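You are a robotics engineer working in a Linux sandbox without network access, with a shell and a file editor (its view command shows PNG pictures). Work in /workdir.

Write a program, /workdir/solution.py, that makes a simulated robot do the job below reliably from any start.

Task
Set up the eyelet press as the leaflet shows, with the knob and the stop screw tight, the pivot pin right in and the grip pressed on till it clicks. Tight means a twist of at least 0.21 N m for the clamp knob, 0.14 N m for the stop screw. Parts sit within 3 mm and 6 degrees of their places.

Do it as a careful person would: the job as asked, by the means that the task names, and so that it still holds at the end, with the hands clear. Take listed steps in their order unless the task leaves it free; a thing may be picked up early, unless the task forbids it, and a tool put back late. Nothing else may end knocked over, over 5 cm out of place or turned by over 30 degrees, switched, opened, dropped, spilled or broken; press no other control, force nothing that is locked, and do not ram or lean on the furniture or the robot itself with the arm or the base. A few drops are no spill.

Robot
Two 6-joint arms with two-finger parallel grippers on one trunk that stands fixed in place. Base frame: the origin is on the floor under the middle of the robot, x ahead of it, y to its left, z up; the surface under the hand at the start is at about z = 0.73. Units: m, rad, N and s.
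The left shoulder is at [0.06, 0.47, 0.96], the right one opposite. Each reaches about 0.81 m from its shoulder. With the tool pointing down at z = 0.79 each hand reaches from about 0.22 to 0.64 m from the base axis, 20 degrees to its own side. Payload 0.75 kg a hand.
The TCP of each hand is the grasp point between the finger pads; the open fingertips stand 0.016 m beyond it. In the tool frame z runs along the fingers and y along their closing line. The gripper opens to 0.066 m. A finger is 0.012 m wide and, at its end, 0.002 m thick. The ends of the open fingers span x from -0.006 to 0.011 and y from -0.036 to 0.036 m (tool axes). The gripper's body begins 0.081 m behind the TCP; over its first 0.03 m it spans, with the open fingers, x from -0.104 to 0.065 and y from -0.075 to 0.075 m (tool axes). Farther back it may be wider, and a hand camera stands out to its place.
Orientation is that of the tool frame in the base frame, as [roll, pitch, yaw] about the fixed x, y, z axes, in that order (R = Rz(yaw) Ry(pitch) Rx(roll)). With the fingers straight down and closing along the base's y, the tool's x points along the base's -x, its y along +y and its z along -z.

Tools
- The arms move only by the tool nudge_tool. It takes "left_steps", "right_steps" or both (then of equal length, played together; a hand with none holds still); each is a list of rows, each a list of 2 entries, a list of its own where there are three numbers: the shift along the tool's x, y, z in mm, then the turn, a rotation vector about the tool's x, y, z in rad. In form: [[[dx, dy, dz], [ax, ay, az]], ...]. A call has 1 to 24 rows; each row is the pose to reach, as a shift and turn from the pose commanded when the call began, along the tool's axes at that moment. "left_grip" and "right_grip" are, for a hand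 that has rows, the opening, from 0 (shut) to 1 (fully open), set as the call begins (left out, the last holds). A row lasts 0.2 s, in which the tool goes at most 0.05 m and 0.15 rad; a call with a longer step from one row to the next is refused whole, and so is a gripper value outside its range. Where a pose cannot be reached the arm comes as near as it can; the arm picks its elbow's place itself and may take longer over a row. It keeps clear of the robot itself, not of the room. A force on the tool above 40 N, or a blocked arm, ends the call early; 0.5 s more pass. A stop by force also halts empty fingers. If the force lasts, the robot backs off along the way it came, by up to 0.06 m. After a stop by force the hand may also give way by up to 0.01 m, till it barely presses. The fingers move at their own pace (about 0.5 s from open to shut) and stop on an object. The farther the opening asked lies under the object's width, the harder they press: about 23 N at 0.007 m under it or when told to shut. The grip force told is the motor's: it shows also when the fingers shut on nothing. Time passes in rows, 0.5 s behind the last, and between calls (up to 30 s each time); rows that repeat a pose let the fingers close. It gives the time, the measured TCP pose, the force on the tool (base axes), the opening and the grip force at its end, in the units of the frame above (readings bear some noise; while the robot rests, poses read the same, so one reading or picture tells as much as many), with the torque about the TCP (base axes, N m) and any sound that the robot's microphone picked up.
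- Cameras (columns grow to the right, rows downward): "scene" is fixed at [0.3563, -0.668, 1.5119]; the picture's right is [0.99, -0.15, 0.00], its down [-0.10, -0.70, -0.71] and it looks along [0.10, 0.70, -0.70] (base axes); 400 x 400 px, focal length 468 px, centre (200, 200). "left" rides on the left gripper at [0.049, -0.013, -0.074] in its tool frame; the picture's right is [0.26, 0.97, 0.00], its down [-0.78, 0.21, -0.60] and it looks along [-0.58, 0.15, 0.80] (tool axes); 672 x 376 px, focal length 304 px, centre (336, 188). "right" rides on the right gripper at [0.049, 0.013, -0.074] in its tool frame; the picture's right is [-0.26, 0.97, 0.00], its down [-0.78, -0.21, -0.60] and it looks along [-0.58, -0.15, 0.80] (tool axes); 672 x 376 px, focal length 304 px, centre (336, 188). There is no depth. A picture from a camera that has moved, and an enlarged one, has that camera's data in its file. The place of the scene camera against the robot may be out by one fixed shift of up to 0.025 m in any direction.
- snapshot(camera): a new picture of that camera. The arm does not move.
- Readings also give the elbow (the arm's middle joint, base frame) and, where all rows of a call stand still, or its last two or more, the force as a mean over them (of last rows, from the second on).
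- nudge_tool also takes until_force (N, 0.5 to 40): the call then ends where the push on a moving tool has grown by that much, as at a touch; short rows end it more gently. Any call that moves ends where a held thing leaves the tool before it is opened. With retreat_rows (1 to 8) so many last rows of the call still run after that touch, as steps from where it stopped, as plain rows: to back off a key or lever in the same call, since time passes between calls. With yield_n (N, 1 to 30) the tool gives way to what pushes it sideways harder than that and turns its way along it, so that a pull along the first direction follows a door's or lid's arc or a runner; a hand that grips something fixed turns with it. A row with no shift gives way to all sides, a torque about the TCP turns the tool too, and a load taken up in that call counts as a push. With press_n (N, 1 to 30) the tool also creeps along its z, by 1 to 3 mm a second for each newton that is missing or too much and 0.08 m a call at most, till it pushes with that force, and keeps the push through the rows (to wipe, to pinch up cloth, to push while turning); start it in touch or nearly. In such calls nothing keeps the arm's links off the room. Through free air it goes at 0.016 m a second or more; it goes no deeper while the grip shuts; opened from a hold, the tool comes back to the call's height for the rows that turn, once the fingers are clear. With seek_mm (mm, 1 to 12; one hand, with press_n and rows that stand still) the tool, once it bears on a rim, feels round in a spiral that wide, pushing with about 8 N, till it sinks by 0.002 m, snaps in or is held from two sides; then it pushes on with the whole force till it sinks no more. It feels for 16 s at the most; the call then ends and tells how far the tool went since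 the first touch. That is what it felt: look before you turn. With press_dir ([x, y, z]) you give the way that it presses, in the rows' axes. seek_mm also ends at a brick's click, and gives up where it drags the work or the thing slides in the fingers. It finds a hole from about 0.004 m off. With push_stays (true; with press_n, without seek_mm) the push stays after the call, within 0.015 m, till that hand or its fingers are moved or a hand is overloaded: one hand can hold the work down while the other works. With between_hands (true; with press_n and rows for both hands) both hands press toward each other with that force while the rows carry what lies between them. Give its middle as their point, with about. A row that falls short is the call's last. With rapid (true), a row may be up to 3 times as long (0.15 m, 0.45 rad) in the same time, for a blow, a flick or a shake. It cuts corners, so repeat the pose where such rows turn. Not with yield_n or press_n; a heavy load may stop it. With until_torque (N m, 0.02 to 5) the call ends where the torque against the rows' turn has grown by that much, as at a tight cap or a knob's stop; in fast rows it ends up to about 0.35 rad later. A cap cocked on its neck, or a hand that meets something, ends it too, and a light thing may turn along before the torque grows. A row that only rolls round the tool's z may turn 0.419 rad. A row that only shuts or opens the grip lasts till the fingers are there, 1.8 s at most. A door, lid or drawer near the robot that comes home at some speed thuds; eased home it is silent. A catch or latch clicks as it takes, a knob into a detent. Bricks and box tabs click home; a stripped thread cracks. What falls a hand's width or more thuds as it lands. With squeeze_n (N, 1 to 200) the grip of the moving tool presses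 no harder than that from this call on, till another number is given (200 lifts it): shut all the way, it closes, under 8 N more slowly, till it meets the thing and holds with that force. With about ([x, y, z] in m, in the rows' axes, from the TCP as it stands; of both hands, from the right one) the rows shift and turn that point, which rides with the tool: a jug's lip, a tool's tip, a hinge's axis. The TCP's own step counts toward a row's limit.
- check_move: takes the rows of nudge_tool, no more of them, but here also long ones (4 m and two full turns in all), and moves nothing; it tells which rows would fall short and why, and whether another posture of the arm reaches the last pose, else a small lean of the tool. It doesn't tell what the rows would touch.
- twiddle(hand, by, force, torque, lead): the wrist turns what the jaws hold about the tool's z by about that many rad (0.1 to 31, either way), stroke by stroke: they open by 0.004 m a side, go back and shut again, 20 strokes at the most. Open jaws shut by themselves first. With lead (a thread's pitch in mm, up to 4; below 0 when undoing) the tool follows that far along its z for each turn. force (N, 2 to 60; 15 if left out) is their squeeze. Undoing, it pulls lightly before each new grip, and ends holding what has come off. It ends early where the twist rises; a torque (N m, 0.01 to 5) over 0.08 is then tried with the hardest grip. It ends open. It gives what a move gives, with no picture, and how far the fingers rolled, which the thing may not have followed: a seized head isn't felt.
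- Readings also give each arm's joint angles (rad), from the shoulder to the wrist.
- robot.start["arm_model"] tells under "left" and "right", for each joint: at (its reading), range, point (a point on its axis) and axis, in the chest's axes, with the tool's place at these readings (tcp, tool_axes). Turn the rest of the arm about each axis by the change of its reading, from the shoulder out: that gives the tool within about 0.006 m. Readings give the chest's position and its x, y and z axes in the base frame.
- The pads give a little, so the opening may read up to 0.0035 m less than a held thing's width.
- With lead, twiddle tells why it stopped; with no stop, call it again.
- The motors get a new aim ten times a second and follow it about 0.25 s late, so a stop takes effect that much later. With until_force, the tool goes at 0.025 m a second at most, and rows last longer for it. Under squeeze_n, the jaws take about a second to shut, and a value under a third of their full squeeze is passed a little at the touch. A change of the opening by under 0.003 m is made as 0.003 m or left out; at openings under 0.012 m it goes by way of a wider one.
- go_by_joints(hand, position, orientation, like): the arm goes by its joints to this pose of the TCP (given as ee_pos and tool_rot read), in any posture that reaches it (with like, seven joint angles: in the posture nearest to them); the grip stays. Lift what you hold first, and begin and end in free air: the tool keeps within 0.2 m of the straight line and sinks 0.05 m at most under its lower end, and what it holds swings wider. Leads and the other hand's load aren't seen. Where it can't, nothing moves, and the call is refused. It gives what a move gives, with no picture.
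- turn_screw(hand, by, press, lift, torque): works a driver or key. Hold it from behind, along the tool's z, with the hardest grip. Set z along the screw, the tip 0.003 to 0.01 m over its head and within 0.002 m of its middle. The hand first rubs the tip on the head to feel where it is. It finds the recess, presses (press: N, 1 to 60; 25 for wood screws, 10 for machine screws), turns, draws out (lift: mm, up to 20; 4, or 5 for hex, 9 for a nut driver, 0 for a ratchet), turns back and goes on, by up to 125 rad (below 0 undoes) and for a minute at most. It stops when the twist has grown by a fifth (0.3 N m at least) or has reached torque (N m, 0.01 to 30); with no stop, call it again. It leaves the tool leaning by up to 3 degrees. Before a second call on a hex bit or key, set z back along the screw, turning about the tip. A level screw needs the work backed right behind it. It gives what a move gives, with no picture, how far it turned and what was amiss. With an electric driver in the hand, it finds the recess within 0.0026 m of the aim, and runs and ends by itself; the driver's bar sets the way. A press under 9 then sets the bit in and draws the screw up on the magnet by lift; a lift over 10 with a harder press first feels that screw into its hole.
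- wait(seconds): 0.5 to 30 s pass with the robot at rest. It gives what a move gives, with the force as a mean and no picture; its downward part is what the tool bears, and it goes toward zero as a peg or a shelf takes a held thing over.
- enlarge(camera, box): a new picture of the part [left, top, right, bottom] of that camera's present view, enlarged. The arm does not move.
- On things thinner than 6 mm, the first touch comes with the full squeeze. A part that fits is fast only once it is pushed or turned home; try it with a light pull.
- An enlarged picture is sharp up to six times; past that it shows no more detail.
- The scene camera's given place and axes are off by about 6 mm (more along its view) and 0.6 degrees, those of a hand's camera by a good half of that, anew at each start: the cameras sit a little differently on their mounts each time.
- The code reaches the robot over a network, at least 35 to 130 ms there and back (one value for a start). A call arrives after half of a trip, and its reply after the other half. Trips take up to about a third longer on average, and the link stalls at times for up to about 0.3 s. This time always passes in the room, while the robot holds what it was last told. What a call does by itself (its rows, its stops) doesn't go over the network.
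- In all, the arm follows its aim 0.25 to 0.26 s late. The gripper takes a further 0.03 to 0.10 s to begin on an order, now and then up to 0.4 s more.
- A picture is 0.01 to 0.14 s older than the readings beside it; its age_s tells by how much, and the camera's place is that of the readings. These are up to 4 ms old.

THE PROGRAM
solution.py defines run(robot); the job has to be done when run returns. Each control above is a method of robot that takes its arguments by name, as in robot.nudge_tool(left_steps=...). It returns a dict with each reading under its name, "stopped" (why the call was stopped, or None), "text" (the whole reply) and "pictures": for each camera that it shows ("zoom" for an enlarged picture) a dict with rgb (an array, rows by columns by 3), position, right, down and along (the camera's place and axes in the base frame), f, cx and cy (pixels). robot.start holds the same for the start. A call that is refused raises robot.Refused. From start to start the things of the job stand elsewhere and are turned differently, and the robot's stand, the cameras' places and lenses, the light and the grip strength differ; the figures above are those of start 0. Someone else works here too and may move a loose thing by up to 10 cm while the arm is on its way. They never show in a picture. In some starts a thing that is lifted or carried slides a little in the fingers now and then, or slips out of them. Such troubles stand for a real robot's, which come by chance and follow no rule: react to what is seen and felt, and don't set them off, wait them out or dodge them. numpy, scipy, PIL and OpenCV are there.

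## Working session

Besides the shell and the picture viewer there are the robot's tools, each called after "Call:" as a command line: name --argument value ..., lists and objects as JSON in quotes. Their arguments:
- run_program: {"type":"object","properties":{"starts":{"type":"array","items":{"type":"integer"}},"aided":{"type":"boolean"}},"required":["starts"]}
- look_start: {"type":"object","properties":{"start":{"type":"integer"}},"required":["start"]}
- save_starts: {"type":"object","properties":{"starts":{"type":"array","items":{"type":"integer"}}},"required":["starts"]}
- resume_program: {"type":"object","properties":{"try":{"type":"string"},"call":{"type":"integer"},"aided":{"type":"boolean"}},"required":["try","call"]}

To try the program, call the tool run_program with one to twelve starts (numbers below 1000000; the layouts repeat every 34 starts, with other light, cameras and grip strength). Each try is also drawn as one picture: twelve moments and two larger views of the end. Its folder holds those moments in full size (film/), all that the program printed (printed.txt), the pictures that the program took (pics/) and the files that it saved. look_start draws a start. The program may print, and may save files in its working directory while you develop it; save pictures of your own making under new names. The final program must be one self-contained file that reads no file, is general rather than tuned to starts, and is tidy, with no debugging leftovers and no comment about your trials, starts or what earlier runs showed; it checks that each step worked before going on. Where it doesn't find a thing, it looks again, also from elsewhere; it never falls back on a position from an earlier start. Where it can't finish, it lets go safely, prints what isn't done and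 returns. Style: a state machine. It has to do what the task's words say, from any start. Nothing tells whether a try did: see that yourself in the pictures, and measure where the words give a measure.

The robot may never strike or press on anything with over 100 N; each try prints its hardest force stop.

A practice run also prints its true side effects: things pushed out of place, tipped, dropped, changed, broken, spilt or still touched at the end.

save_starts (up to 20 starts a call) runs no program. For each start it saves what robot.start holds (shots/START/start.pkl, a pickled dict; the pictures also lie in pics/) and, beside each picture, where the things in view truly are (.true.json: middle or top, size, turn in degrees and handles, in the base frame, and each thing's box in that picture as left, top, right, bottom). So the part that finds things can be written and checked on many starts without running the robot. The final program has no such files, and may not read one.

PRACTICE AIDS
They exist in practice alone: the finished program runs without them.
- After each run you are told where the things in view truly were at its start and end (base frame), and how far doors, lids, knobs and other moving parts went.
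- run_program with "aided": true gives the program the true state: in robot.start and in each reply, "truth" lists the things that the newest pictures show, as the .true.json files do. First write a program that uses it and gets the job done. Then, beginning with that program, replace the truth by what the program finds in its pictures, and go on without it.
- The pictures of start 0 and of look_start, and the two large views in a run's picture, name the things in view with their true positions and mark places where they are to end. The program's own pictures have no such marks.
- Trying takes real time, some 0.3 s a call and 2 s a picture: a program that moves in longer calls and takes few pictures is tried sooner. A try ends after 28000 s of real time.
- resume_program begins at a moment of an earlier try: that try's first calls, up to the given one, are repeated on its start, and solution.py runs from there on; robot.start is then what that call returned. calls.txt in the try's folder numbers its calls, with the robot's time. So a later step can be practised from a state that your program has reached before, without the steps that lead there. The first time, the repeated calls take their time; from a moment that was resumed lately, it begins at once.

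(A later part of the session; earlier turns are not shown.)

```bash
cd /workdir && cat src/a_base.py src/b_shape.py src/c_models.py
```

```text
import copy
import itertools
import math
from functools import lru_cache

import cv2
import numpy as np
from scipy.optimize import least_squares
from scipy.spatial import ConvexHull
from scipy.spatial.distance import cdist
from scipy.spatial.transform import Rotation

DEG = math.pi / 180
MM = 0.001
EX, EY, EZ = np.eye(3)
HANDS = ("left", "right")
OTHER = {"left": "right", "right": "left"}
BOARDS = ("rack", "rest")
TURNED = ("die", "knob", "screw", "spring", "ram", "pin", "grip")


# ---------------------------------------------------------------- geometry

def unit(v):
    v = np.asarray(v, float)
    return v / (np.linalg.norm(v, axis=-1, keepdims=True) + 1e-12)


def norm(v):
    return float(np.linalg.norm(v))


def wrap(a):
    return (a + math.pi) % (2 * math.pi) - math.pi


def rot(v):
    """Rotation matrix of a rotation vector."""
    return cv2.Rodrigues(np.asarray(v, float))[0]


def rotvec(R):
    return Rotation.from_matrix(R).as_rotvec()


def pose(R=None, p=(0, 0, 0)):
    T = np.eye(4)
    if R is not None:
        T[:3, :3] = R
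    T[:3, 3] = p
    return T


def inv(T):
    return pose(T[:3, :3].T, -T[:3, :3].T @ T[:3, 3])


def apply(T, P):
    return np.asarray(P, float) @ T[:3, :3].T + T[:3, 3]


def shifted(T, d):
    return pose(T[:3, :3], T[:3, 3] + d)


def turned(T, v, about):
    """T turned by the rotation vector v about a point, both in T's parent frame."""
    R = rot(v)
    return pose(R @ T[:3, :3], R @ (T[:3, 3] - about) + about)


def gap(A, B):
    """Shift and turn, in the parent's axes, that lead from pose A to pose B."""
    return B[:3, 3] - A[:3, 3], rotvec(B[:3, :3] @ A[:3, :3].T)


def blend(A, B, s):
    d, w = gap(A, B)
    return pose(rot(w * s) @ A[:3, :3], A[:3, 3] + d * s)


def swing(a, b):
    """The shortest rotation vector that takes direction a to direction b."""
    c = np.cross(a, b)
    if norm(c) < 1e-9 and np.dot(a, b) < 0:
        return unit(np.cross(a, EX if abs(a[0]) < 0.8 else EY)) * math.pi
    return unit(c) * math.atan2(norm(c), np.dot(a, b))


def heading(v):
    return math.atan2(v[1], v[0])


def tool_axes(yaw, tilt):
    """Fingers down, then leaned by tilt so that they point toward the heading yaw."""
    return rot(EZ * yaw) @ rot(EY * (math.pi - tilt))


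# -------------------------------------------------------------- kinematics

SIDE = {"left": -1.0, "right": 1.0}
SHOULDER = {"left": np.array([0.06, 0.47, 0.96]), "right": np.array([0.06, -0.47, 0.96])}
LINKS = np.array([[0, 0, 0], [0.05955, 0, 0.3], [0, 0, 0.2], [0, 0, 0.1], [0, 0, 0.1047], [0, 0, 0.095]])
Q_LOW = np.array([-3.054, -1.815, 0.035, -3.054, -1.832, -3.054])
Q_HIGH = np.array([3.054, 1.221, 3.106, 3.054, 2.199, 3.054])


def joint_frames(hand, q):
    """Points and axes of the six joints, and the tool's pose."""
    R, p = np.eye(3), SHOULDER[hand].copy()
    points, axes = np.empty((6, 3)), np.empty((6, 3))
    for j in range(6):
        local = EY if j in (1, 2, 4) else EZ * SIDE[hand]
        points[j], axes[j] = p, R @ local
        R = R @ rot(local * q[j])
        p = p + R @ LINKS[j]
    return points, axes, pose(R, p)


def forward(hand, q):
    return joint_frames(hand, q)[2]


def inverse(hand, T, like=None):
    """Joint angles (elbow up) for a tool pose, or None when it is beyond the arm's length."""
    w = T[:3, 3] - (LINKS[4, 2] + LINKS[5, 2]) * T[:3, 2] - SHOULDER[hand]
    upper, fore = norm(LINKS[1]), LINKS[2, 2] + LINKS[3, 2]
    kink = math.atan2(LINKS[1, 0], LINKS[1, 2])
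    c = (w @ w - upper ** 2 - fore ** 2) / (2 * upper * fore)
    if abs(c) >= 1:
        return None
    bend = math.acos(c)
    a = heading(w)
    lean = math.atan2(math.hypot(w[0], w[1]), w[2]) - math.atan2(fore * math.sin(bend), upper + fore * c)
    q2, q3 = lean - kink, bend + kink
    W = (rot(EZ * a) @ rot(EY * (q2 + q3))).T @ T[:3, :3]
    q5 = math.acos(min(1, max(-1, W[2, 2])))
    q4, q6 = math.atan2(W[1, 2], W[0, 2]), math.atan2(W[2, 1], -W[2, 0])
    s = SIDE[hand]
    q = np.array([s * a, q2, q3, s * q4, q5, s * q6])
    if like is None:
        return q
    flipped = np.array([s * a, q2, q3, s * wrap(q4 + math.pi), -q5, s * wrap(q6 + math.pi)])
    return min(q, flipped, key=lambda v: norm(v - like))


# ------------------------------------------------------------------ shapes

ALONG_X = pose(np.array([[0, 0, 1.0], [1, 0, 0], [0, 1, 0]]))
ALONG_Y = pose(np.array([[0, 1.0, 0], [0, 0, 1], [1, 0, 0]]))
UPRIGHT = np.eye(4)


def at(x, y, z=0.0, frame=UPRIGHT):
    return shifted(frame, (x, y, z))


def arc(x, y, r, start, end, n=8):
    return [(x + r * math.cos(a), y + r * math.sin(a)) for a in np.linspace(start, end, n + 1) * DEG]


def rect(x0, x1, y0, y1):
    return [(x0, y0), (x1, y0), (x1, y1), (x0, y1)]


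class Shape:
    """A rigid thing: edge samples to find it by, convex pieces for sight and clearance.

    It is drawn up in millimetres and kept in metres.
    """

    def __init__(self, step=1.0):
        self.step, self.bevel, self.opaque, self.rows, self.pieces = step, 0.0, True, [], []

    def edge(self, a, b, n1, n2, frame=UPRIGHT):
        n1, n2 = unit(n1), unit(n2)
        inset = (n1 + n2) * self.bevel * (n1 @ n2 < 0.3)
        a, b = apply(frame, a - inset), apply(frame, b - inset)
        n = int(norm(b - a) / self.step + 0.3183) or 1
        s = (np.arange(n)[:, None] + 0.5) / n
        rest = np.r_[unit(b - a), frame[:3, :3] @ n1, frame[:3, :3] @ n2, norm(b - a) / n * MM]
        self.rows.append(np.c_[(a + s * (b - a)) * MM, np.tile(rest, (n, 1))])

    def solid(self, points, frame=UPRIGHT):
        self.pieces.append(apply(frame, points) * MM)

    def slab(self, outline, lo, hi, frame=UPRIGHT):
        self.solid([(x, y, z) for x, y in outline for z in (lo, hi)], frame)

    def prism(self, outline, lo, hi, frame=UPRIGHT, foot=True, solid=True):
        """An anticlockwise outline drawn out from lo to hi."""
        P = np.c_[np.array(outline, float), np.zeros(len(outline))]
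        Q = np.roll(P, -1, 0)
        N = np.cross(Q - P, EZ)
        for i in range(len(P)):
            self.edge(P[i] + EZ * hi, Q[i] + EZ * hi, N[i], EZ, frame)
            self.edge(P[i] + EZ * lo, P[i] + EZ * hi, N[i], N[i - 1], frame)
            if foot:
                self.edge(P[i] + EZ * lo, Q[i] + EZ * lo, N[i], -EZ, frame)
        if solid:
            self.slab(outline, lo, hi, frame)

    def lathe(self, profile, frame=UPRIGHT, n=40):
        """A turned surface; the profile (r, z) runs with the material on its left."""
        P = np.array(profile, float)
        slope = unit(np.diff(P, axis=0))

        def point(i, a):
            return np.array([P[i, 0] * math.cos(a), P[i, 0] * math.sin(a), P[i, 1]])

        def normal(i, a):
            return np.array([slope[i, 1] * math.cos(a), slope[i, 1] * math.sin(a), -slope[i, 0]])

        h = math.pi / n
        for a in np.arange(n) * 2 * h:
            for i in range(len(P) - 1):
                if i:
                    self.edge(point(i, a - h), point(i, a + h), normal(i - 1, a), normal(i, a), frame)
                if slope[i, 1] > 0.05:
                    self.edge(point(i, a), point(i + 1, a), normal(i, a - h), normal(i, a + h), frame)

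    def rod(self, profile, frame=UPRIGHT):
        self.solid([(x, y, z) for r, z in profile for x, y in arc(0, 0, r, 0, 337.5, 15)], frame)

    def hole(self, r, z, frame=UPRIGHT):
        self.bevel = 0.0
        self.lathe([(r + 1, z), (r, z), (r, z - 1)], frame, 32)

    def done(self):
        planes = [np.unique(ConvexHull(p).equations.round(6), axis=0) for p in self.pieces]
        self.planes = np.vstack(planes)
        self.starts = np.cumsum([0] + [len(p) for p in planes[:-1]])
        corners = np.vstack(self.pieces)
        self.middle = (corners.min(0) + corners.max(0)) / 2
        self.radius = np.linalg.norm(corners - self.middle, axis=1).max()
        rows = np.vstack(self.rows) if self.rows else np.zeros((0, 13))
        self.P, self.D, self.A, self.B, self.length = rows[:, :3], rows[:, 3:6], rows[:, 6:9], rows[:, 9:12], rows[:, 12]
        self.sharp = (self.A * self.B).sum(1) < math.cos(24 * DEG)
        return self

    def distance(self, P):
        """A lower bound of each point's distance; below zero inside."""
        d = P @ self.planes[:, :3].T + self.planes[:, 3]
        return np.maximum.reduceat(d, self.starts, axis=1).min(1)

    def hides(self, P, eye, grow):
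        """Which points the shape, grown by so much, hides from the eye."""
        a = (P @ self.planes[:, :3].T + (self.planes[:, 3] - grow)).astype(np.float32)
        b = (self.planes[:, :3] @ eye + (self.planes[:, 3] - grow)).astype(np.float32)
        rise = b - a
        t = -a / np.where(np.abs(rise) < 1e-9, np.float32(1e-9), rise)
        enter = np.maximum.reduceat(np.where(rise < 0, t, 0), self.starts, axis=1)
        leave = np.minimum.reduceat(np.where(rise >= 0, t, 1), self.starts, axis=1)
        return (np.maximum(enter, 0) < np.minimum(leave, 1)).any(1)

    def facing(self, eye):
        """The samples that would show as an edge from the eye, and which of them lie on an outline."""
        v = eye - self.P
        a, b = (v * self.A).sum(1) > 0, (v * self.B).sum(1) > 0
        index = np.flatnonzero(np.where(self.sharp, a | b, a != b))
        return index, (a != b)[index]


def V(x):
    return x


def press_shape():
    """Origin on the bench under the ram; x is the way the shoe slides in, y points to the column."""
    s = Shape(1.5)
    w, front, back, r, top = 45.0, -50.0, 110.0, V(10.39), 14.0
    tw, tip, tr = V(27.05), V(-81.97), V(8.43)
    plate = (arc(r - w, front + r, r, 180, 270) + arc(w - r, front + r, r, 270, 360)
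             + arc(w - r, back - r, r, 0, 90) + arc(r - w, back - r, r, 90, 180))
    tongue = [(-w, tw)] + arc(tip + tr, tw - tr, tr, 90, 180) + arc(tip + tr, tr - tw, tr, 180, 270) + [(-w, -tw)]
    s.bevel = V(0.0521)
    s.prism(plate + tongue, V(0.2636), top, solid=False)
    s.slab(plate, -2, top)
    s.slab(tongue + [(0, 0)], -2, top)
    s.hole(V(3.24), top, at(V(-59.93), 0))
    bx, washer, thick = V(32.96), V(6.56), V(1.34)
    for y in (V(-37.98), V(97.91)):
        for x in (-bx, bx):
            s.lathe([(washer, top), (washer, top + thick), (0, top + thick)], at(x, y), 24)
            s.rod([(4.8, top), (4.8, top + 4.8)], at(x, y))
    inner, outer, near, far, high = V(15.42), V(21.10), V(-35.97), V(26.16), V(20.11)
    rail = [(inner, top), (outer, top), (outer, high), (V(16.50), high), (inner, V(18.49))]
    s.prism(rail, near, far, ALONG_X)
    s.prism([(-y, z) for y, z in rail[::-1]], near, far, ALONG_X)
    half, stop, rear, high = V(15.31), V(20.81), V(26.13), V(21.87)
    s.prism([(top, rear), (top, stop), (V(19.74), stop), (high, V(20.20)), (high, rear)], -half, half, ALONG_Y)
    deck, cw, neck, foot = V(120.05), V(14.97), V(12.58), V(46.94)
    spine = [(V(95.83), top), (V(90.01), V(79.75)), (V(81.91), V(106.04)), (V(60.47), deck)]
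    throat = [(neck, deck), (neck, V(84.09)), (V(37.93), V(81.83)), (V(51.92), V(65.97)), (V(53.95), V(35.10)), (foot, top)]
    s.prism(spine + throat, -cw, cw, ALONG_X, solid=False)
    for piece in (spine + throat[3:5], spine[2:] + throat[:3], spine[2:] + throat[2:4], spine[:2] + throat[4:]):
        s.slab(piece, -cw, cw, ALONG_X)
    guide, chin, ring, brim, seat = V(18.73), V(80.02), V(17.02), V(123.00), V(11.56)
    s.lathe([(ring, deck), (ring, brim), (V(12.47), brim), (seat, V(121.92)), (seat, deck), (8, deck)])
    s.bevel = V(0.1276)
    s.lathe([(0, chin), (guide, chin), (guide, deck), (ring, deck)])
    s.rod([(guide, chin), (guide, deck)])
    for a in range(0, 360, 45):
        s.slab(arc(0, 0, ring, a, a + 45, 2) + arc(0, 0, 13, a, a + 45, 1), deck - 1, brim)
    nose = V(10.69)
    s.prism([(-nose, -12)] + arc(0, V(-38.04), nose, 180, 360, 16) + [(nose, -12)], V(100.21), deck)
    py, pz, cheek, slot, face, eye = V(44.05), V(163.91), V(15.94), V(6.47), V(14.45), V(4.44)
    outline = [(py - cheek, deck - 2), (py + cheek, deck - 2)] + arc(py, V(163.77), cheek, 0, 180, 16)
    s.prism(outline, -face, -slot, ALONG_X)
    s.prism(outline, slot, face, ALONG_X)
    s.slab(rect(-slot - 1, slot + 1, py + 9, py + cheek), deck, pz + 6)
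    s.rod([(9, face), (9, face + 5)], at(0, py, pz, ALONG_X))
    s.hole(V(7.07), deck)
    s.hole(V(3.42), deck, at(0, V(-37.98)))
    s.hole(eye, face, at(0, py, pz, pose(rot(-EY * 90 * DEG))))
    return s.done()


def finger_shape():
    """One finger in the tool's axes, the inner edge of its tip at y = 0."""
    s = Shape(0.7)
    toe, end = V(0.0969), V(16.15)
    offset = V(0.1385)
    bx, bz, br = V(19.96), V(-50.93), V(7.20)

    def inner(x, z):
        return np.array([x, offset + toe * (end - z), z])

    tip_back, tip_front, knee, heel = (V(-2.39), end), (V(7.53), end), (V(18.63), V(-39.16)), (V(-26.04), -51)
    outline = [heel, tip_back, tip_front, knee] + arc(bx, bz, br, 45, -45, 6)
    window = [(V(12.96), -47), (V(9.96), V(-43.83)), (V(1.41), V(-1.84)), (V(-15.60), -50)]
    for line in (outline, window):
        for a, b in zip(line, line[1:]):
            s.edge(inner(*a), inner(*b), -EY, np.cross(inner(*b) - inner(*a), EY))
    thick = [(end, V(2.01)), (-6, V(11.77)), (-26, V(20.57))]
    back = [(np.interp(z, [knee[1], end], [knee[0], tip_front[0]]), y, z) for z, y in thick]
    for a, b in zip(back, back[1:]):
        s.edge(a, b, (1, 0, 0.15), (0, 1, 0.4))
    thick += [(-41, 25.7), (-60, 27.5), (-81, 27.5)]
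    for piece in ([tip_back, tip_front, (back[2][0], -26), knee, (15, -81), (-25, -81), heel, (-19, -26)],
                  [knee, (0, -50)] + arc(bx, bz, br, 45, -90, 6)):
        s.solid([inner(*p) for p in piece] + [(x, np.interp(-z, *zip(*[(-a, b) for a, b in thick])), z) for x, z in piece])
    return s.done()


@lru_cache(maxsize=32)
def jaws_shape(width):
    """Both fingers at an opening."""
    s, rows = Shape(), np.vstack(FINGER.rows)
    rows[:, 1] += width / 2
    for side in (1, -1):
        s.rows.append(rows * ([1, side, 1] * 4 + [1]))
        s.pieces += [(p + EY * width / 2) * [1, side, 1] for p in FINGER.pieces]
    return s.done()


def turned_shape(*sections, step=0.5):
    """A turned part from its tip up; each section is a convex stretch of the profile."""
    s = Shape(step)
    profile = [p for section in sections for p in section]
    s.lathe([(0, profile[0][1])] + profile + [(0, profile[-1][1])])
    for section in sections:
        s.rod(section)
    return s


def die_shape():
    stem, r, neck, top = V(6.14), 11.0, V(9.32), V(20.82)
    return turned_shape([(stem - 1, 0), (stem, 1), (stem, neck)], [(r, neck), (r, V(18.61)), (V(9.01), top)],
                        [(V(4.46), top), (V(3.17), V(23.17))]).done()


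def knob_shape():
    stem, boss, r, collar, chin, top = V(2.73), V(6.75), V(13.61), V(17.92), V(25.98), 39.0
    return turned_shape([(stem - 0.7, 0), (stem, 0.7), (stem, collar)], [(boss, collar), (boss, chin)],
                        [(V(12.26), chin), (r, V(26.89)), (r, V(37.08)), (V(11.45), top)]).done()


def screw_shape():
    stem, boss, r, collar, chin, top = V(2.52), V(5.26), V(10.63), V(9.09), V(23.08), 33.0
    return turned_shape([(stem - 0.7, 0), (stem, 0.7), (stem, collar)], [(boss, collar), (boss, chin)],
                        [(r, chin), (r, top)]).done()


def spring_shape():
    s = Shape(0.8)
    coil, wire, turns, closed, rise, half = V(9.82), V(0.92), V(3.01), V(1.98), V(9.84), V(12.05)
    t = np.linspace(-turns, turns, 217)
    z = 13 + np.interp(t, (-turns, -closed, closed, turns), (-half, -rise, rise, half))
    out = np.c_[np.cos(2 * math.pi * t), np.sin(2 * math.pi * t), 0 * t]
    for a in np.arange(12) * 30 * DEG:
        line = out * (coil + wire * math.cos(a)) + np.outer(z + wire * math.sin(a), EZ)
        for i in range(len(t) - 1):
            faces = [unit(out[i] + out[i + 1]) * math.cos(b) + EZ * math.sin(b) for b in (a - 15 * DEG, a + 15 * DEG)]
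            s.edge(line[i], line[i + 1], *faces)
    s.rod([(10.75, 0), (10.75, 26)])
    s.done().sharp[:] = False
    s.opaque = False
    return s


def ram_shape():
    shaft, r, chin = V(6.94), 13.0, V(99.97)
    return turned_shape([(V(3.00), 0), (shaft, V(7.94)), (shaft, chin)], [(r, chin), (r, V(108.27)), (V(11.48), 110)],
                        step=1).done()


def pin_shape():
    shaft, boss, r, collar, chin, top = V(3.89), V(6.03), V(8.90), V(28.96), V(32.03), 47.0
    return turned_shape([(V(1.65), 0), (shaft, V(1.98)), (shaft, collar)], [(boss, collar), (boss, chin)],
                        [(V(7.64), chin), (r, V(32.52)), (r, V(45.20)), (V(7.36), top)]).done()


def grip_shape():
    r = V(10.67)
    s = turned_shape([(V(9.33), 0), (r, V(0.86)), (r, V(60.08)), (V(7.13), 64)])
    s.hole(V(6.06), 0, pose(rot(EX * math.pi)))
    return s.done()


def lever_shape():
    """Origin in the eye; z runs to the tang, y along the eye, x up."""
    s = Shape(0.8)
    h, w, shoulder, tang, end = V(7.64), V(6.05), V(138.18), V(4.72), V(174.63)
    s.prism([(shoulder, -h), (shoulder, h)] + arc(0, 0, h, 90, 270, 12), -w, w, ALONG_Y)
    profile = [(tang, shoulder), (tang, V(172.45)), (V(2.11), end)]
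    s.lathe([(tang + 1, shoulder)] + profile + [(0, end)], n=24)
    s.rod(profile)
    eye = V(4.68)
    for side in (1, -1):
        s.hole(eye, w, pose(rot(EX * side * 90 * DEG)))
    return s.done()


def shoe_shape():
    """Origin under the die's hole; x is the way it slides in."""
    s = Shape(0.8)
    w, nose, cut, top = V(14.88), V(19.93), V(2.82), V(9.53)
    tail = nose - 106
    s.prism([(tail, -w), (nose - cut, -w), (nose, cut - w), (nose, w - cut), (nose - cut, w), (tail, w)], 0, top)
    s.hole(V(6.38), top)
    s.hole(V(3.63), top, at(V(-60.02), 0))
    return s.done()


def rack_shape():
    s = Shape(1.5)
    top = V(10.86)
    s.prism(rect(-54, 54, -95, 95), 0, top)
    for x, y, r, bore, high in ((V(-28.07), V(62.83), V(14.62), V(8.34), V(42.64)), (V(-28.03), V(0.4236), V(13.50), V(6.49), V(20.59)),
                                (V(28.20), V(0.3781), V(10.45), V(3.40), V(20.56)), (V(28.22), V(62.63), V(10.52), V(3.29), V(30.59)),
                                (V(0.0395), V(-59.90), V(7.07), 0, V(19.51))):
        s.lathe([(r + 1, top), (r, top), (r, high), (0, high)], at(x, y), 32)
        s.rod([(r, top), (r, high)], at(x, y))
        if bore:
            s.hole(bore, high, at(x, y))
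    return s.done()


def rest_shape():
    s = Shape(1.5)
    top = V(12.0)
    s.prism(rect(-105, 105, -65, 65), 0, top)
    for block in ((-75, -65, 22, 58, 24), (18, 30, 22, 58, 24), (-74, -46, -35, -19, 25), (-74, -46, -58, -44, 21),
                  (20, 30, -49, -11, 25), (58, 68, -49, -11, 25)):
        s.prism(rect(*block[:4]), top, block[4])
    return s.done()


def boxes_shape(*boxes):
    s = Shape()
    for box in boxes:
        s.slab(rect(*box[:4]), *box[4:])
    return s.done()


def backdrop_shape():
    """The room that is left alone: the leaflet and the wall behind the press, and the workplaces to its sides."""
    s = Shape()
    s.slab([(0, 130), (275, 255), (275, 600), (0, 600)], -1200, 1200, ALONG_Y)
    s.slab(rect(380, 600, -1200, 1200), 0, 1000)
    s.slab(rect(-320, 300, 500, 1200), 0, 70)
    s.slab(rect(-320, 300, -1200, -440), 0, 70)
    return s.done()


FINGER = finger_shape()
SHAPES = {"press": press_shape(), "rack": rack_shape(), "rest": rest_shape(), "shoe": shoe_shape(), "die": die_shape(),
          "knob": knob_shape(), "screw": screw_shape(), "spring": spring_shape(), "ram": ram_shape(),
          "lever": lever_shape(), "pin": pin_shape(), "grip": grip_shape(), "backdrop": backdrop_shape(),
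          "unknown": boxes_shape((-300, 500, -700, 700, 0, 190), (220, 500, -700, 700, 0, 280)),
          "clutter": boxes_shape((-300, 500, -700, 700, 0, 125)),
          "palm": boxes_shape((-35, 35, -75, 75, -110, -81), (-35, 35, -35, 35, -220, -100), (-110, -35, -30, 30, -150, -90),
                              (35, 68, -28, 28, -97, -68))}
```

```bash
cd /workdir && cat src/d_vision.py src/e_plan.py
```

```text
# ------------------------------------------------------------ edge fitting

def compass(n):
    return np.rint(np.arctan2(n[:, 1], n[:, 0]) * 8 / math.pi).astype(int) % 8


class View:
    """A picture with its lens, the camera's pose T and the shapes that stand in the way."""

    def __init__(self, picture, T, screens=()):
        self.rgb = np.asarray(picture["rgb"], np.uint8)
        self.f, self.centre = float(picture["f"]), np.array([picture["cx"], picture["cy"]], float) - 0.5
        self.size = np.array(self.rgb.shape[1::-1])
        self.T, self.screens = T, list(screens)
        self.soft = cv2.GaussianBlur(20 * np.sqrt(self.rgb.astype(np.float32) + 12), (0, 0), 0.8)
        self._maps = None

    def moved(self, T, screens):
        view = copy.copy(self)
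        view.T, view.screens = T, list(screens)
        return view

    def crop(self, point, radius, density):
        """The part within radius of a point, resampled to so many pixels a metre."""
        uv, depth = self.project(point)
        low = np.clip(uv - radius * self.f / depth, 0, self.size - 24).astype(int)
        high = np.clip(uv + radius * self.f / depth, low + 24, self.size).astype(int)
        scale = min(density * depth / self.f, 2.0)
        rgb = cv2.resize(self.rgb[low[1]:high[1], low[0]:high[0]], None, fx=scale, fy=scale,
                         interpolation=cv2.INTER_AREA if scale < 1 else cv2.INTER_CUBIC)
        cx, cy = (self.centre + 0.5 - low) * scale
        return View({"rgb": rgb, "f": self.f * scale, "cx": cx, "cy": cy}, self.T, self.screens)

    def cover(self, items, grow=0):
        """Mask of the pixels that shapes cover."""
        mask = np.zeros(self.size[::-1], np.uint8)
        for shape, T in items:
            for piece in shape.pieces:
                uv = np.clip(self.project(apply(T, piece))[0], -3e4, 3e4)
                cv2.fillConvexPoly(mask, cv2.convexHull(np.rint(uv).astype(np.int32)), 1)
        return cv2.dilate(mask, np.ones((2 * grow + 1, 2 * grow + 1), np.uint8)) > 0

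    def fingers(self, grow=4):
        return self.cover([(shape, self.T @ T) for shape, T in self.screens], grow)

    def project(self, P):
        c = (np.asarray(P) - self.T[:3, 3]) @ self.T[:3, :3]
        z = np.maximum(c[..., 2], 1e-3)
        return self.centre + self.f * c[..., :2] / z[..., None], z

    def rays(self, uv):
        n = (np.asarray(uv, float) - self.centre) / self.f
        return np.concatenate([n, np.ones(n.shape[:-1] + (1,))], -1) @ self.T[:3, :3].T

    def on_level(self, uv, z):
        d = self.rays(uv)
        return self.T[:3, 3] + d * ((z - self.T[2, 3]) / np.minimum(d[..., 2:], -1e-3))

    def inside(self, uv, margin=3):
        return ((uv >= margin) & (uv <= self.size - 1 - margin)).all(-1)

    def open_to(self, P, others=(), grow=0.0006):
        """Which points are in the picture and hidden neither by the fingers nor by the other shapes."""
        free = self.inside(self.project(P)[0])
        for shape, T in [(s, self.T @ C) for s, C in self.screens] + list(others):
            back = inv(T)
            Q, eye = apply(back, P), apply(back, self.T[:3, 3])
            near = free & (np.linalg.norm(np.cross(unit(Q - eye), shape.middle - eye), axis=1) < shape.radius + grow)
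            if near.any():
                free[near] = ~shape.hides(Q[near], eye, grow)
        return free

    def samples(self, shape, T, others=(), most=700):
        """Indices of edge samples of a shape that show in this view, spread evenly in the picture."""
        eye = apply(inv(T), self.T[:3, 3])
        index = shape.facing(eye)[0]
        uv = self.project(apply(T, shape.P[index]))[0]
        keep = self.inside(uv)
        index, uv = index[keep], uv[keep]
        ahead = self.project(apply(T, shape.P[index] + shape.D[index] * shape.length[index, None]))[0]
        run = np.cumsum(np.minimum(np.linalg.norm(ahead - uv, axis=1), 12))
        if len(index):
            index = index[np.diff(np.r_[0, run] // max(2.0, run[-1] / most)) > 0]
        if shape.opaque:
            index = index[~shape.hides(shape.P[index], eye, -0.0003)]
        return index[self.open_to(apply(T, shape.P[index]), others)]

    def normals(self, P, D):
        uv, z = self.project(P)
        t = unit(self.project(P + D * 1e-4)[0] - uv)
        return uv, np.c_[-t[:, 1], t[:, 0]], z

    def peaks(self, uv, n, reach):
        """Places and strengths of the edges met within reach along each normal."""
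        s = np.arange(-reach - 2, reach + 3, dtype=float)
        t = np.c_[n[:, 1], -n[:, 0]]
        line = 0
        for side in (-2.4, -1.2, 0, 1.2, 2.4):
            grid = ((uv + side * t)[:, None] + s[None, :, None] * n[:, None]).astype(np.float32)
            line = line + cv2.remap(self.soft, grid, None, cv2.INTER_LINEAR, borderMode=cv2.BORDER_REPLICATE)
        d = (line[:, 2:] - line[:, :-2]) / 10
        grey = d.mean(2)
        g = np.sqrt(grey ** 2 + 1.5 * ((d - grey[..., None]) ** 2).sum(2))
        a, b, c = g[:, :-2], g[:, 1:-1], g[:, 2:]
        top = (b >= a) & (b > c)
        place = s[2:-2] + np.clip(0.5 * (a - c) / np.minimum(a - 2 * b + c, -1e-6), -0.5, 0.5)
        floor = max(0.3, float(np.percentile(g, 25)))
        strength = np.maximum(b - 1.3 * min(floor, 0.8), 0)
        return place, np.where(top, strength / (strength + 1.2), 0)

    def maps(self):
        """For eight directions, how much each pixel looks like an edge across that direction."""
        if self._maps is None:
            gx, gy = (cv2.Sobel(self.soft, cv2.CV_32F, i, 1 - i) / 8 for i in (1, 0))

            def product(a, b):
                return cv2.GaussianBlur(1.5 * (a * b).sum(2) - 3.5 * a.mean(2) * b.mean(2), (0, 0), 0.8)

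            xx, xy, yy = product(gx, gx), product(gx, gy), product(gy, gy)
            size = np.hypot(xx - yy, 2 * xy) + 1e-6
            g = np.maximum(np.sqrt(size) - 1.3 * np.sqrt(np.median(size)), 0)
            g = g / (g + 1.2)
            self._maps = [g * np.maximum(((xx - yy) * math.cos(a) + 2 * xy * math.sin(a)) / size, 0) ** 2
                          for a in np.arange(8) * math.pi / 4]
            self._blurred = {}
        return self._maps

    def response(self, blur):
        maps = self.maps()
        if blur not in self._blurred:
            stack = np.array([cv2.GaussianBlur(m, (0, 0), blur) for m in maps])
            self._blurred[blur] = stack - 0.7 * stack.mean(0)
        return self._blurred[blur]

    def match(self, shape, T, blur):
        """A quick score of how well a shape's edges lie on the picture's, whatever may hide them."""
        uv, n, _ = self.normals(apply(T, shape.P[::3]), shape.D[::3] @ T[:3, :3].T)
        keep = self.inside(uv)
        u, v = np.rint(uv[keep]).astype(int).T
        return float(self.response(blur)[compass(n[keep]), v, u].sum())

    def slide(self, shape, T, reach, others=(), blur=1.5, most=300):
        """The best match of the shape's edges when shifted in the picture: (score, shift in pixels, count)."""
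        index = self.samples(shape, T, others, most)
        if len(index) < 12:
            return 0.0, np.zeros(2), 0
        uv, n, _ = self.normals(apply(T, shape.P[index]), shape.D[index] @ T[:3, :3].T)
        stack, (w, h) = self.response(blur), self.size
        total = np.zeros((2 * reach + 1, 2 * reach + 1), np.float32)
        for k, (u, v) in zip(compass(n), np.rint(uv).astype(int) - reach):
            u0, v0, u1, v1 = max(u, 0), max(v, 0), min(u + 2 * reach + 1, w), min(v + 2 * reach + 1, h)
            total[v0 - v:v1 - v, u0 - u:u1 - u] += stack[k, v0:v1, u0:u1]
        v, u = np.unravel_index(total.argmax(), total.shape)
        return float(total[v, u]) / len(index), np.array([u, v], float) - reach, len(index)


def spread(shift, turn, R=None):
    """Information matrix of a pose that is known to within shift (m) and turn (rad) along the axes R."""
    sigma = np.r_[np.ones(3) * shift, np.ones(3) * turn]
    M = np.kron(np.eye(2), np.eye(3) if R is None else R)
    return M @ np.diag(1 / sigma ** 2) @ M.T


def nudged(T, x):
    return pose(rot(x[3:]) @ T[:3, :3], T[:3, 3] + x[:3])


class Fit:
    """A fitted pose T, its information matrix, the share of edges found (support) and their number."""

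    def __init__(self, T, info=None, support=0.0, count=0, matches=()):
        self.T, self.support, self.count, self.matches = T, support, count, matches
        self.info = np.zeros((6, 6)) if info is None else info


def fit_edges(shape, T, views, prior, others=(), widths=(6, 4, 2.5, 1.5, 1.0), anchor=None, most=700):
    """Moves a shape from T until its edges lie on those of the views; the prior ties it to the anchor."""
    anchor = T if anchor is None else anchor
    result = Fit(T)
    for width in widths:
        found = []
        for view in views:
            index = view.samples(shape, T, others, most)
            if len(index) >= 6:
                uv, n, _ = view.normals(apply(T, shape.P[index]), shape.D[index] @ T[:3, :3].T)
                found.append((view, index, uv, n) + view.peaks(uv, n, int(2.5 * width + 1.5)))
        count = sum(len(f[1]) for f in found)
        if count < 12:
            return Fit(T)
        for _ in range(4):
            H, b, agree, matches = np.zeros((6, 6)), np.zeros(6), 0.0, []
            for view, index, uv0, n, place, strength in found:
                P = apply(T, shape.P[index])
                uv, z = view.project(P)
                off = place - ((uv - uv0) * n).sum(1)[:, None]
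                weight = strength * np.exp(-0.5 * (off / width) ** 2)
                rows, best = np.arange(len(P)), weight.argmax(1)
                off, weight = off[rows, best], weight[rows, best]
                g = (np.c_[n * view.f, -((uv - view.centre) * n).sum(1)] / z[:, None]) @ view.T[:3, :3].T
                J = np.c_[g, np.cross(P - T[:3, 3], g)]
                H += J.T @ (J * weight[:, None])
                b += J.T @ (off * weight)
                agree += weight.sum()
                matches.append((view, index, off, weight, J))
            trust = 1 / (width ** 2 * max(1.0, count / 80))
            step = np.linalg.solve(H * trust + prior, b * trust + prior @ np.concatenate(gap(T, anchor)))
            T = nudged(T, step)
        result = Fit(T, H * trust, agree / count, count, matches)
    return result


# ---------------------------------------------------------------- planning

BENCH_Z = 0.73
STAND_X, STAND_Z = 0.18, 0.835
CAMERA = {"left": pose(rot(np.array([-31.15, -23.99, 72.43]) * DEG), (0.0478, -0.0132, -0.0745)),
          "right": pose(rot(np.array([-25.67, -33.39, 100.78]) * DEG), (0.0483, 0.0124, -0.0753))}


@lru_cache(maxsize=64)
def hand_balls(hand, width_mm):
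    """Rows (x, y, z, radius) in the tool's axes that cover the gripper."""
    balls = []
    for z in (16.5, 13, 9, 4, -2, -9, -17, -27, -38, -50, -62, -75):
        back, front = np.interp(z, (-75, -51, 16.5), (-24, -27, -3.3)), np.interp(z, (-75, -50, -38, 16.5), (22, 27, 18, 7))
        inner, outer = 0.09 * (16.5 - z), np.interp(z, (-60, -41, -26, 16.5), (27.5, 25.5, 20, 1.6))
        for x in np.linspace(back, front, 3 if z > -5 else 5):
            balls += [(x, side * (width_mm / 2 + y), z, max(0, -z / 40)) for y in (inner, outer) for side in (1, -1)]
    balls += [(x * (19 if abs(y) < 50 else 9), y, -94, 15) for x in (-1, 1) for y in range(-63, 64, 18)]
    balls += [(-10, 0, z, 33) for z in (-122, -145, -170)] + [(0, 0, -198, 36), (-48, 0, -127, 17)]
    balls += [(x, y, z, 13) for x, z in ((-98, -108), (-103, -119), (-86, -115), (-73, -126)) for y in (-12, 0, 12)]
    balls += [(53, 14 * SIDE[hand], -83, 14), (36, 12 * SIDE[hand], -90, 9), (-31, 0, -96, 12)]
    return np.array(balls) * MM


def body_balls(hand, q, width, held=None):
    """Centres and radii of the balls that cover an arm, and what it holds, at the joint angles q."""
    points, _, T = joint_frames(hand, q)
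    balls = hand_balls(hand, round(width / MM))
    if held is not None:
        balls = np.vstack([balls, np.c_[held, np.zeros(len(held))]])
    limbs = np.vstack([np.linspace(points[1], points[2], 6)[2:], np.linspace(points[2], points[4], 9)[1:]])
    return np.vstack([apply(T, balls[:, :3]), limbs]), np.r_[balls[:, 3], np.full(len(limbs), 0.04)]


def comfortable(q, slack=0.0):
    """Whether a posture keeps off the joint limits, the stretched elbow and the straight wrist."""
    return (q is not None and q[2] > 0.5 + slack and q[4] > 0.25 + slack
            and (q > Q_LOW + 0.12 + slack).all() and (q < Q_HIGH - 0.12 - slack).all())


class Space:
    """The free space of one arm: obstacles are (shape, pose) pairs, rival is the other arm's balls."""

    def __init__(self, hand, obstacles, width, held=None, rival=None):
        self.hand, self.width, self.held, self.rival = hand, width, held, rival
        self.obstacles = [(shape, inv(T), apply(T, shape.middle)) for shape, T in obstacles]

    def room(self, q, width=None):
        """The smallest gap between the arm and anything else."""
        P, r = body_balls(self.hand, q, self.width if width is None else width, self.held)
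        least = min((P[:, 2] - r).min() - BENCH_Z, (np.maximum(P[:, 0] - STAND_X, P[:, 2] - STAND_Z) - r).min(), 0.06)
        for shape, back, middle in self.obstacles:
            near = np.linalg.norm(P - middle, axis=1) - r < shape.radius + max(least, 0)
            if near.any():
                least = min(least, (shape.distance(apply(back, P[near])) - r[near]).min())
        if self.rival is not None:
            least = min(least, (cdist(P, self.rival[0]) - r[:, None] - self.rival[1]).min() - 0.008)
        return least

    def crowding(self, q, width):
        """A cost that grows as the arm nears other things; infinite where it would touch one."""
        P, r = body_balls(self.hand, q, width)
        gaps = [P[:, 2] - r - BENCH_Z, np.maximum(P[:, 0] - STAND_X, P[:, 2] - STAND_Z) - r - 0.005]
        if min(g.min() for g in gaps) < 0.001:
            return math.inf
        for shape, back, middle in self.obstacles:
            near = np.linalg.norm(P - middle, axis=1) - r < shape.radius + 0.012
            if near.any():
                gaps.append(np.ones(len(P)))
                gaps[-1][near] = shape.distance(apply(back, P[near])) - r[near]
        if self.rival is not None:
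            gaps.append((cdist(P, self.rival[0]) - self.rival[1]).min(1) - r - 0.008)
        gaps = np.array(gaps)
        gaps = np.r_[gaps[:, r < 0.005].min(1), gaps[:, r >= 0.005].min(1) / 2]
        return np.exp(-gaps / 0.0025).sum() * 4 if gaps.min() > 0.001 else math.inf

    def passable(self, a, b, margin):
        n = int(np.abs((b - a) * [0.6, 0.6, 0.5, 0.2, 0.25, 0.12]).sum() / 0.015) + 2
        order = sorted(range(1, n), key=lambda i: -(i & -i))
        return all(self.room(a + (b - a) * i / n) > margin for i in order)

    def raised(self, q, height):
        """A posture above q, drawn toward the shoulder as far as the arm's length demands."""
        T = forward(self.hand, q)
        inward = unit((SHOULDER[self.hand] - T[:3, 3]) * [1, 1, 0])
        for draw in (0, 0.04, 0.08, 0.15):
            above = inverse(self.hand, shifted(T, EZ * height + inward * draw))
            if comfortable(above) and np.abs(above - q).max() < 1.5:
                return above
        return q - [0, 2 * height, 0, 0, 0, 0]

    def route(self, a, b, margin=0.02):
        """Postures that lead from a to b through free space, or None."""
        margin = min(margin, 0.8 * self.room(a) - 0.0005, 0.8 * self.room(b) - 0.0005,
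                     self.room(a) - 0.0005, self.room(b) - 0.0005)
        if self.passable(a, b, margin):
            return [b]
        for height in (0.04, 0.09, 0.16, 0.24):
            path = [a, self.raised(a, height), self.raised(b, height), b]
            if all(self.passable(p, q, margin) for p, q in zip(path, path[1:])):
                return path[1:]
        return self.explore(a, b, margin)

    def explore(self, a, b, margin):
        """Grows a random tree from each end until the two meet."""
        rng = np.random.default_rng(1)
        low = np.maximum(np.minimum(a, b) - [0.6, 0.9, 0.6, 0.8, 0.5, 0.8], [-3, -1.5, 0.5, -2.9, 0.25, -2.9])
        high = np.minimum(np.maximum(a, b) + [0.3, 0.1, 0.6, 0.8, 0.5, 0.8], Q_HIGH - 0.12)
        trees = [[[a]], [[b]]]
        for k in range(1500):
            own, other = trees[k % 2], trees[1 - k % 2]
            aim = rng.uniform(low, high)
            branch = min(own, key=lambda p: norm(p[-1] - aim))
            tip = branch[-1] + (aim - branch[-1]) * min(1, rng.uniform(0.1, 0.6) / norm(aim - branch[-1]))
            if self.room(tip) > margin and self.passable(branch[-1], tip, margin):
                own.append(branch + [tip])
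                mate = min(other, key=lambda p: norm(p[-1] - tip))
                if self.passable(tip, mate[-1], margin):
                    path = own[-1] + mate[::-1]
                    return (path[::-1] if k % 2 else path)[1:]
        return None
```

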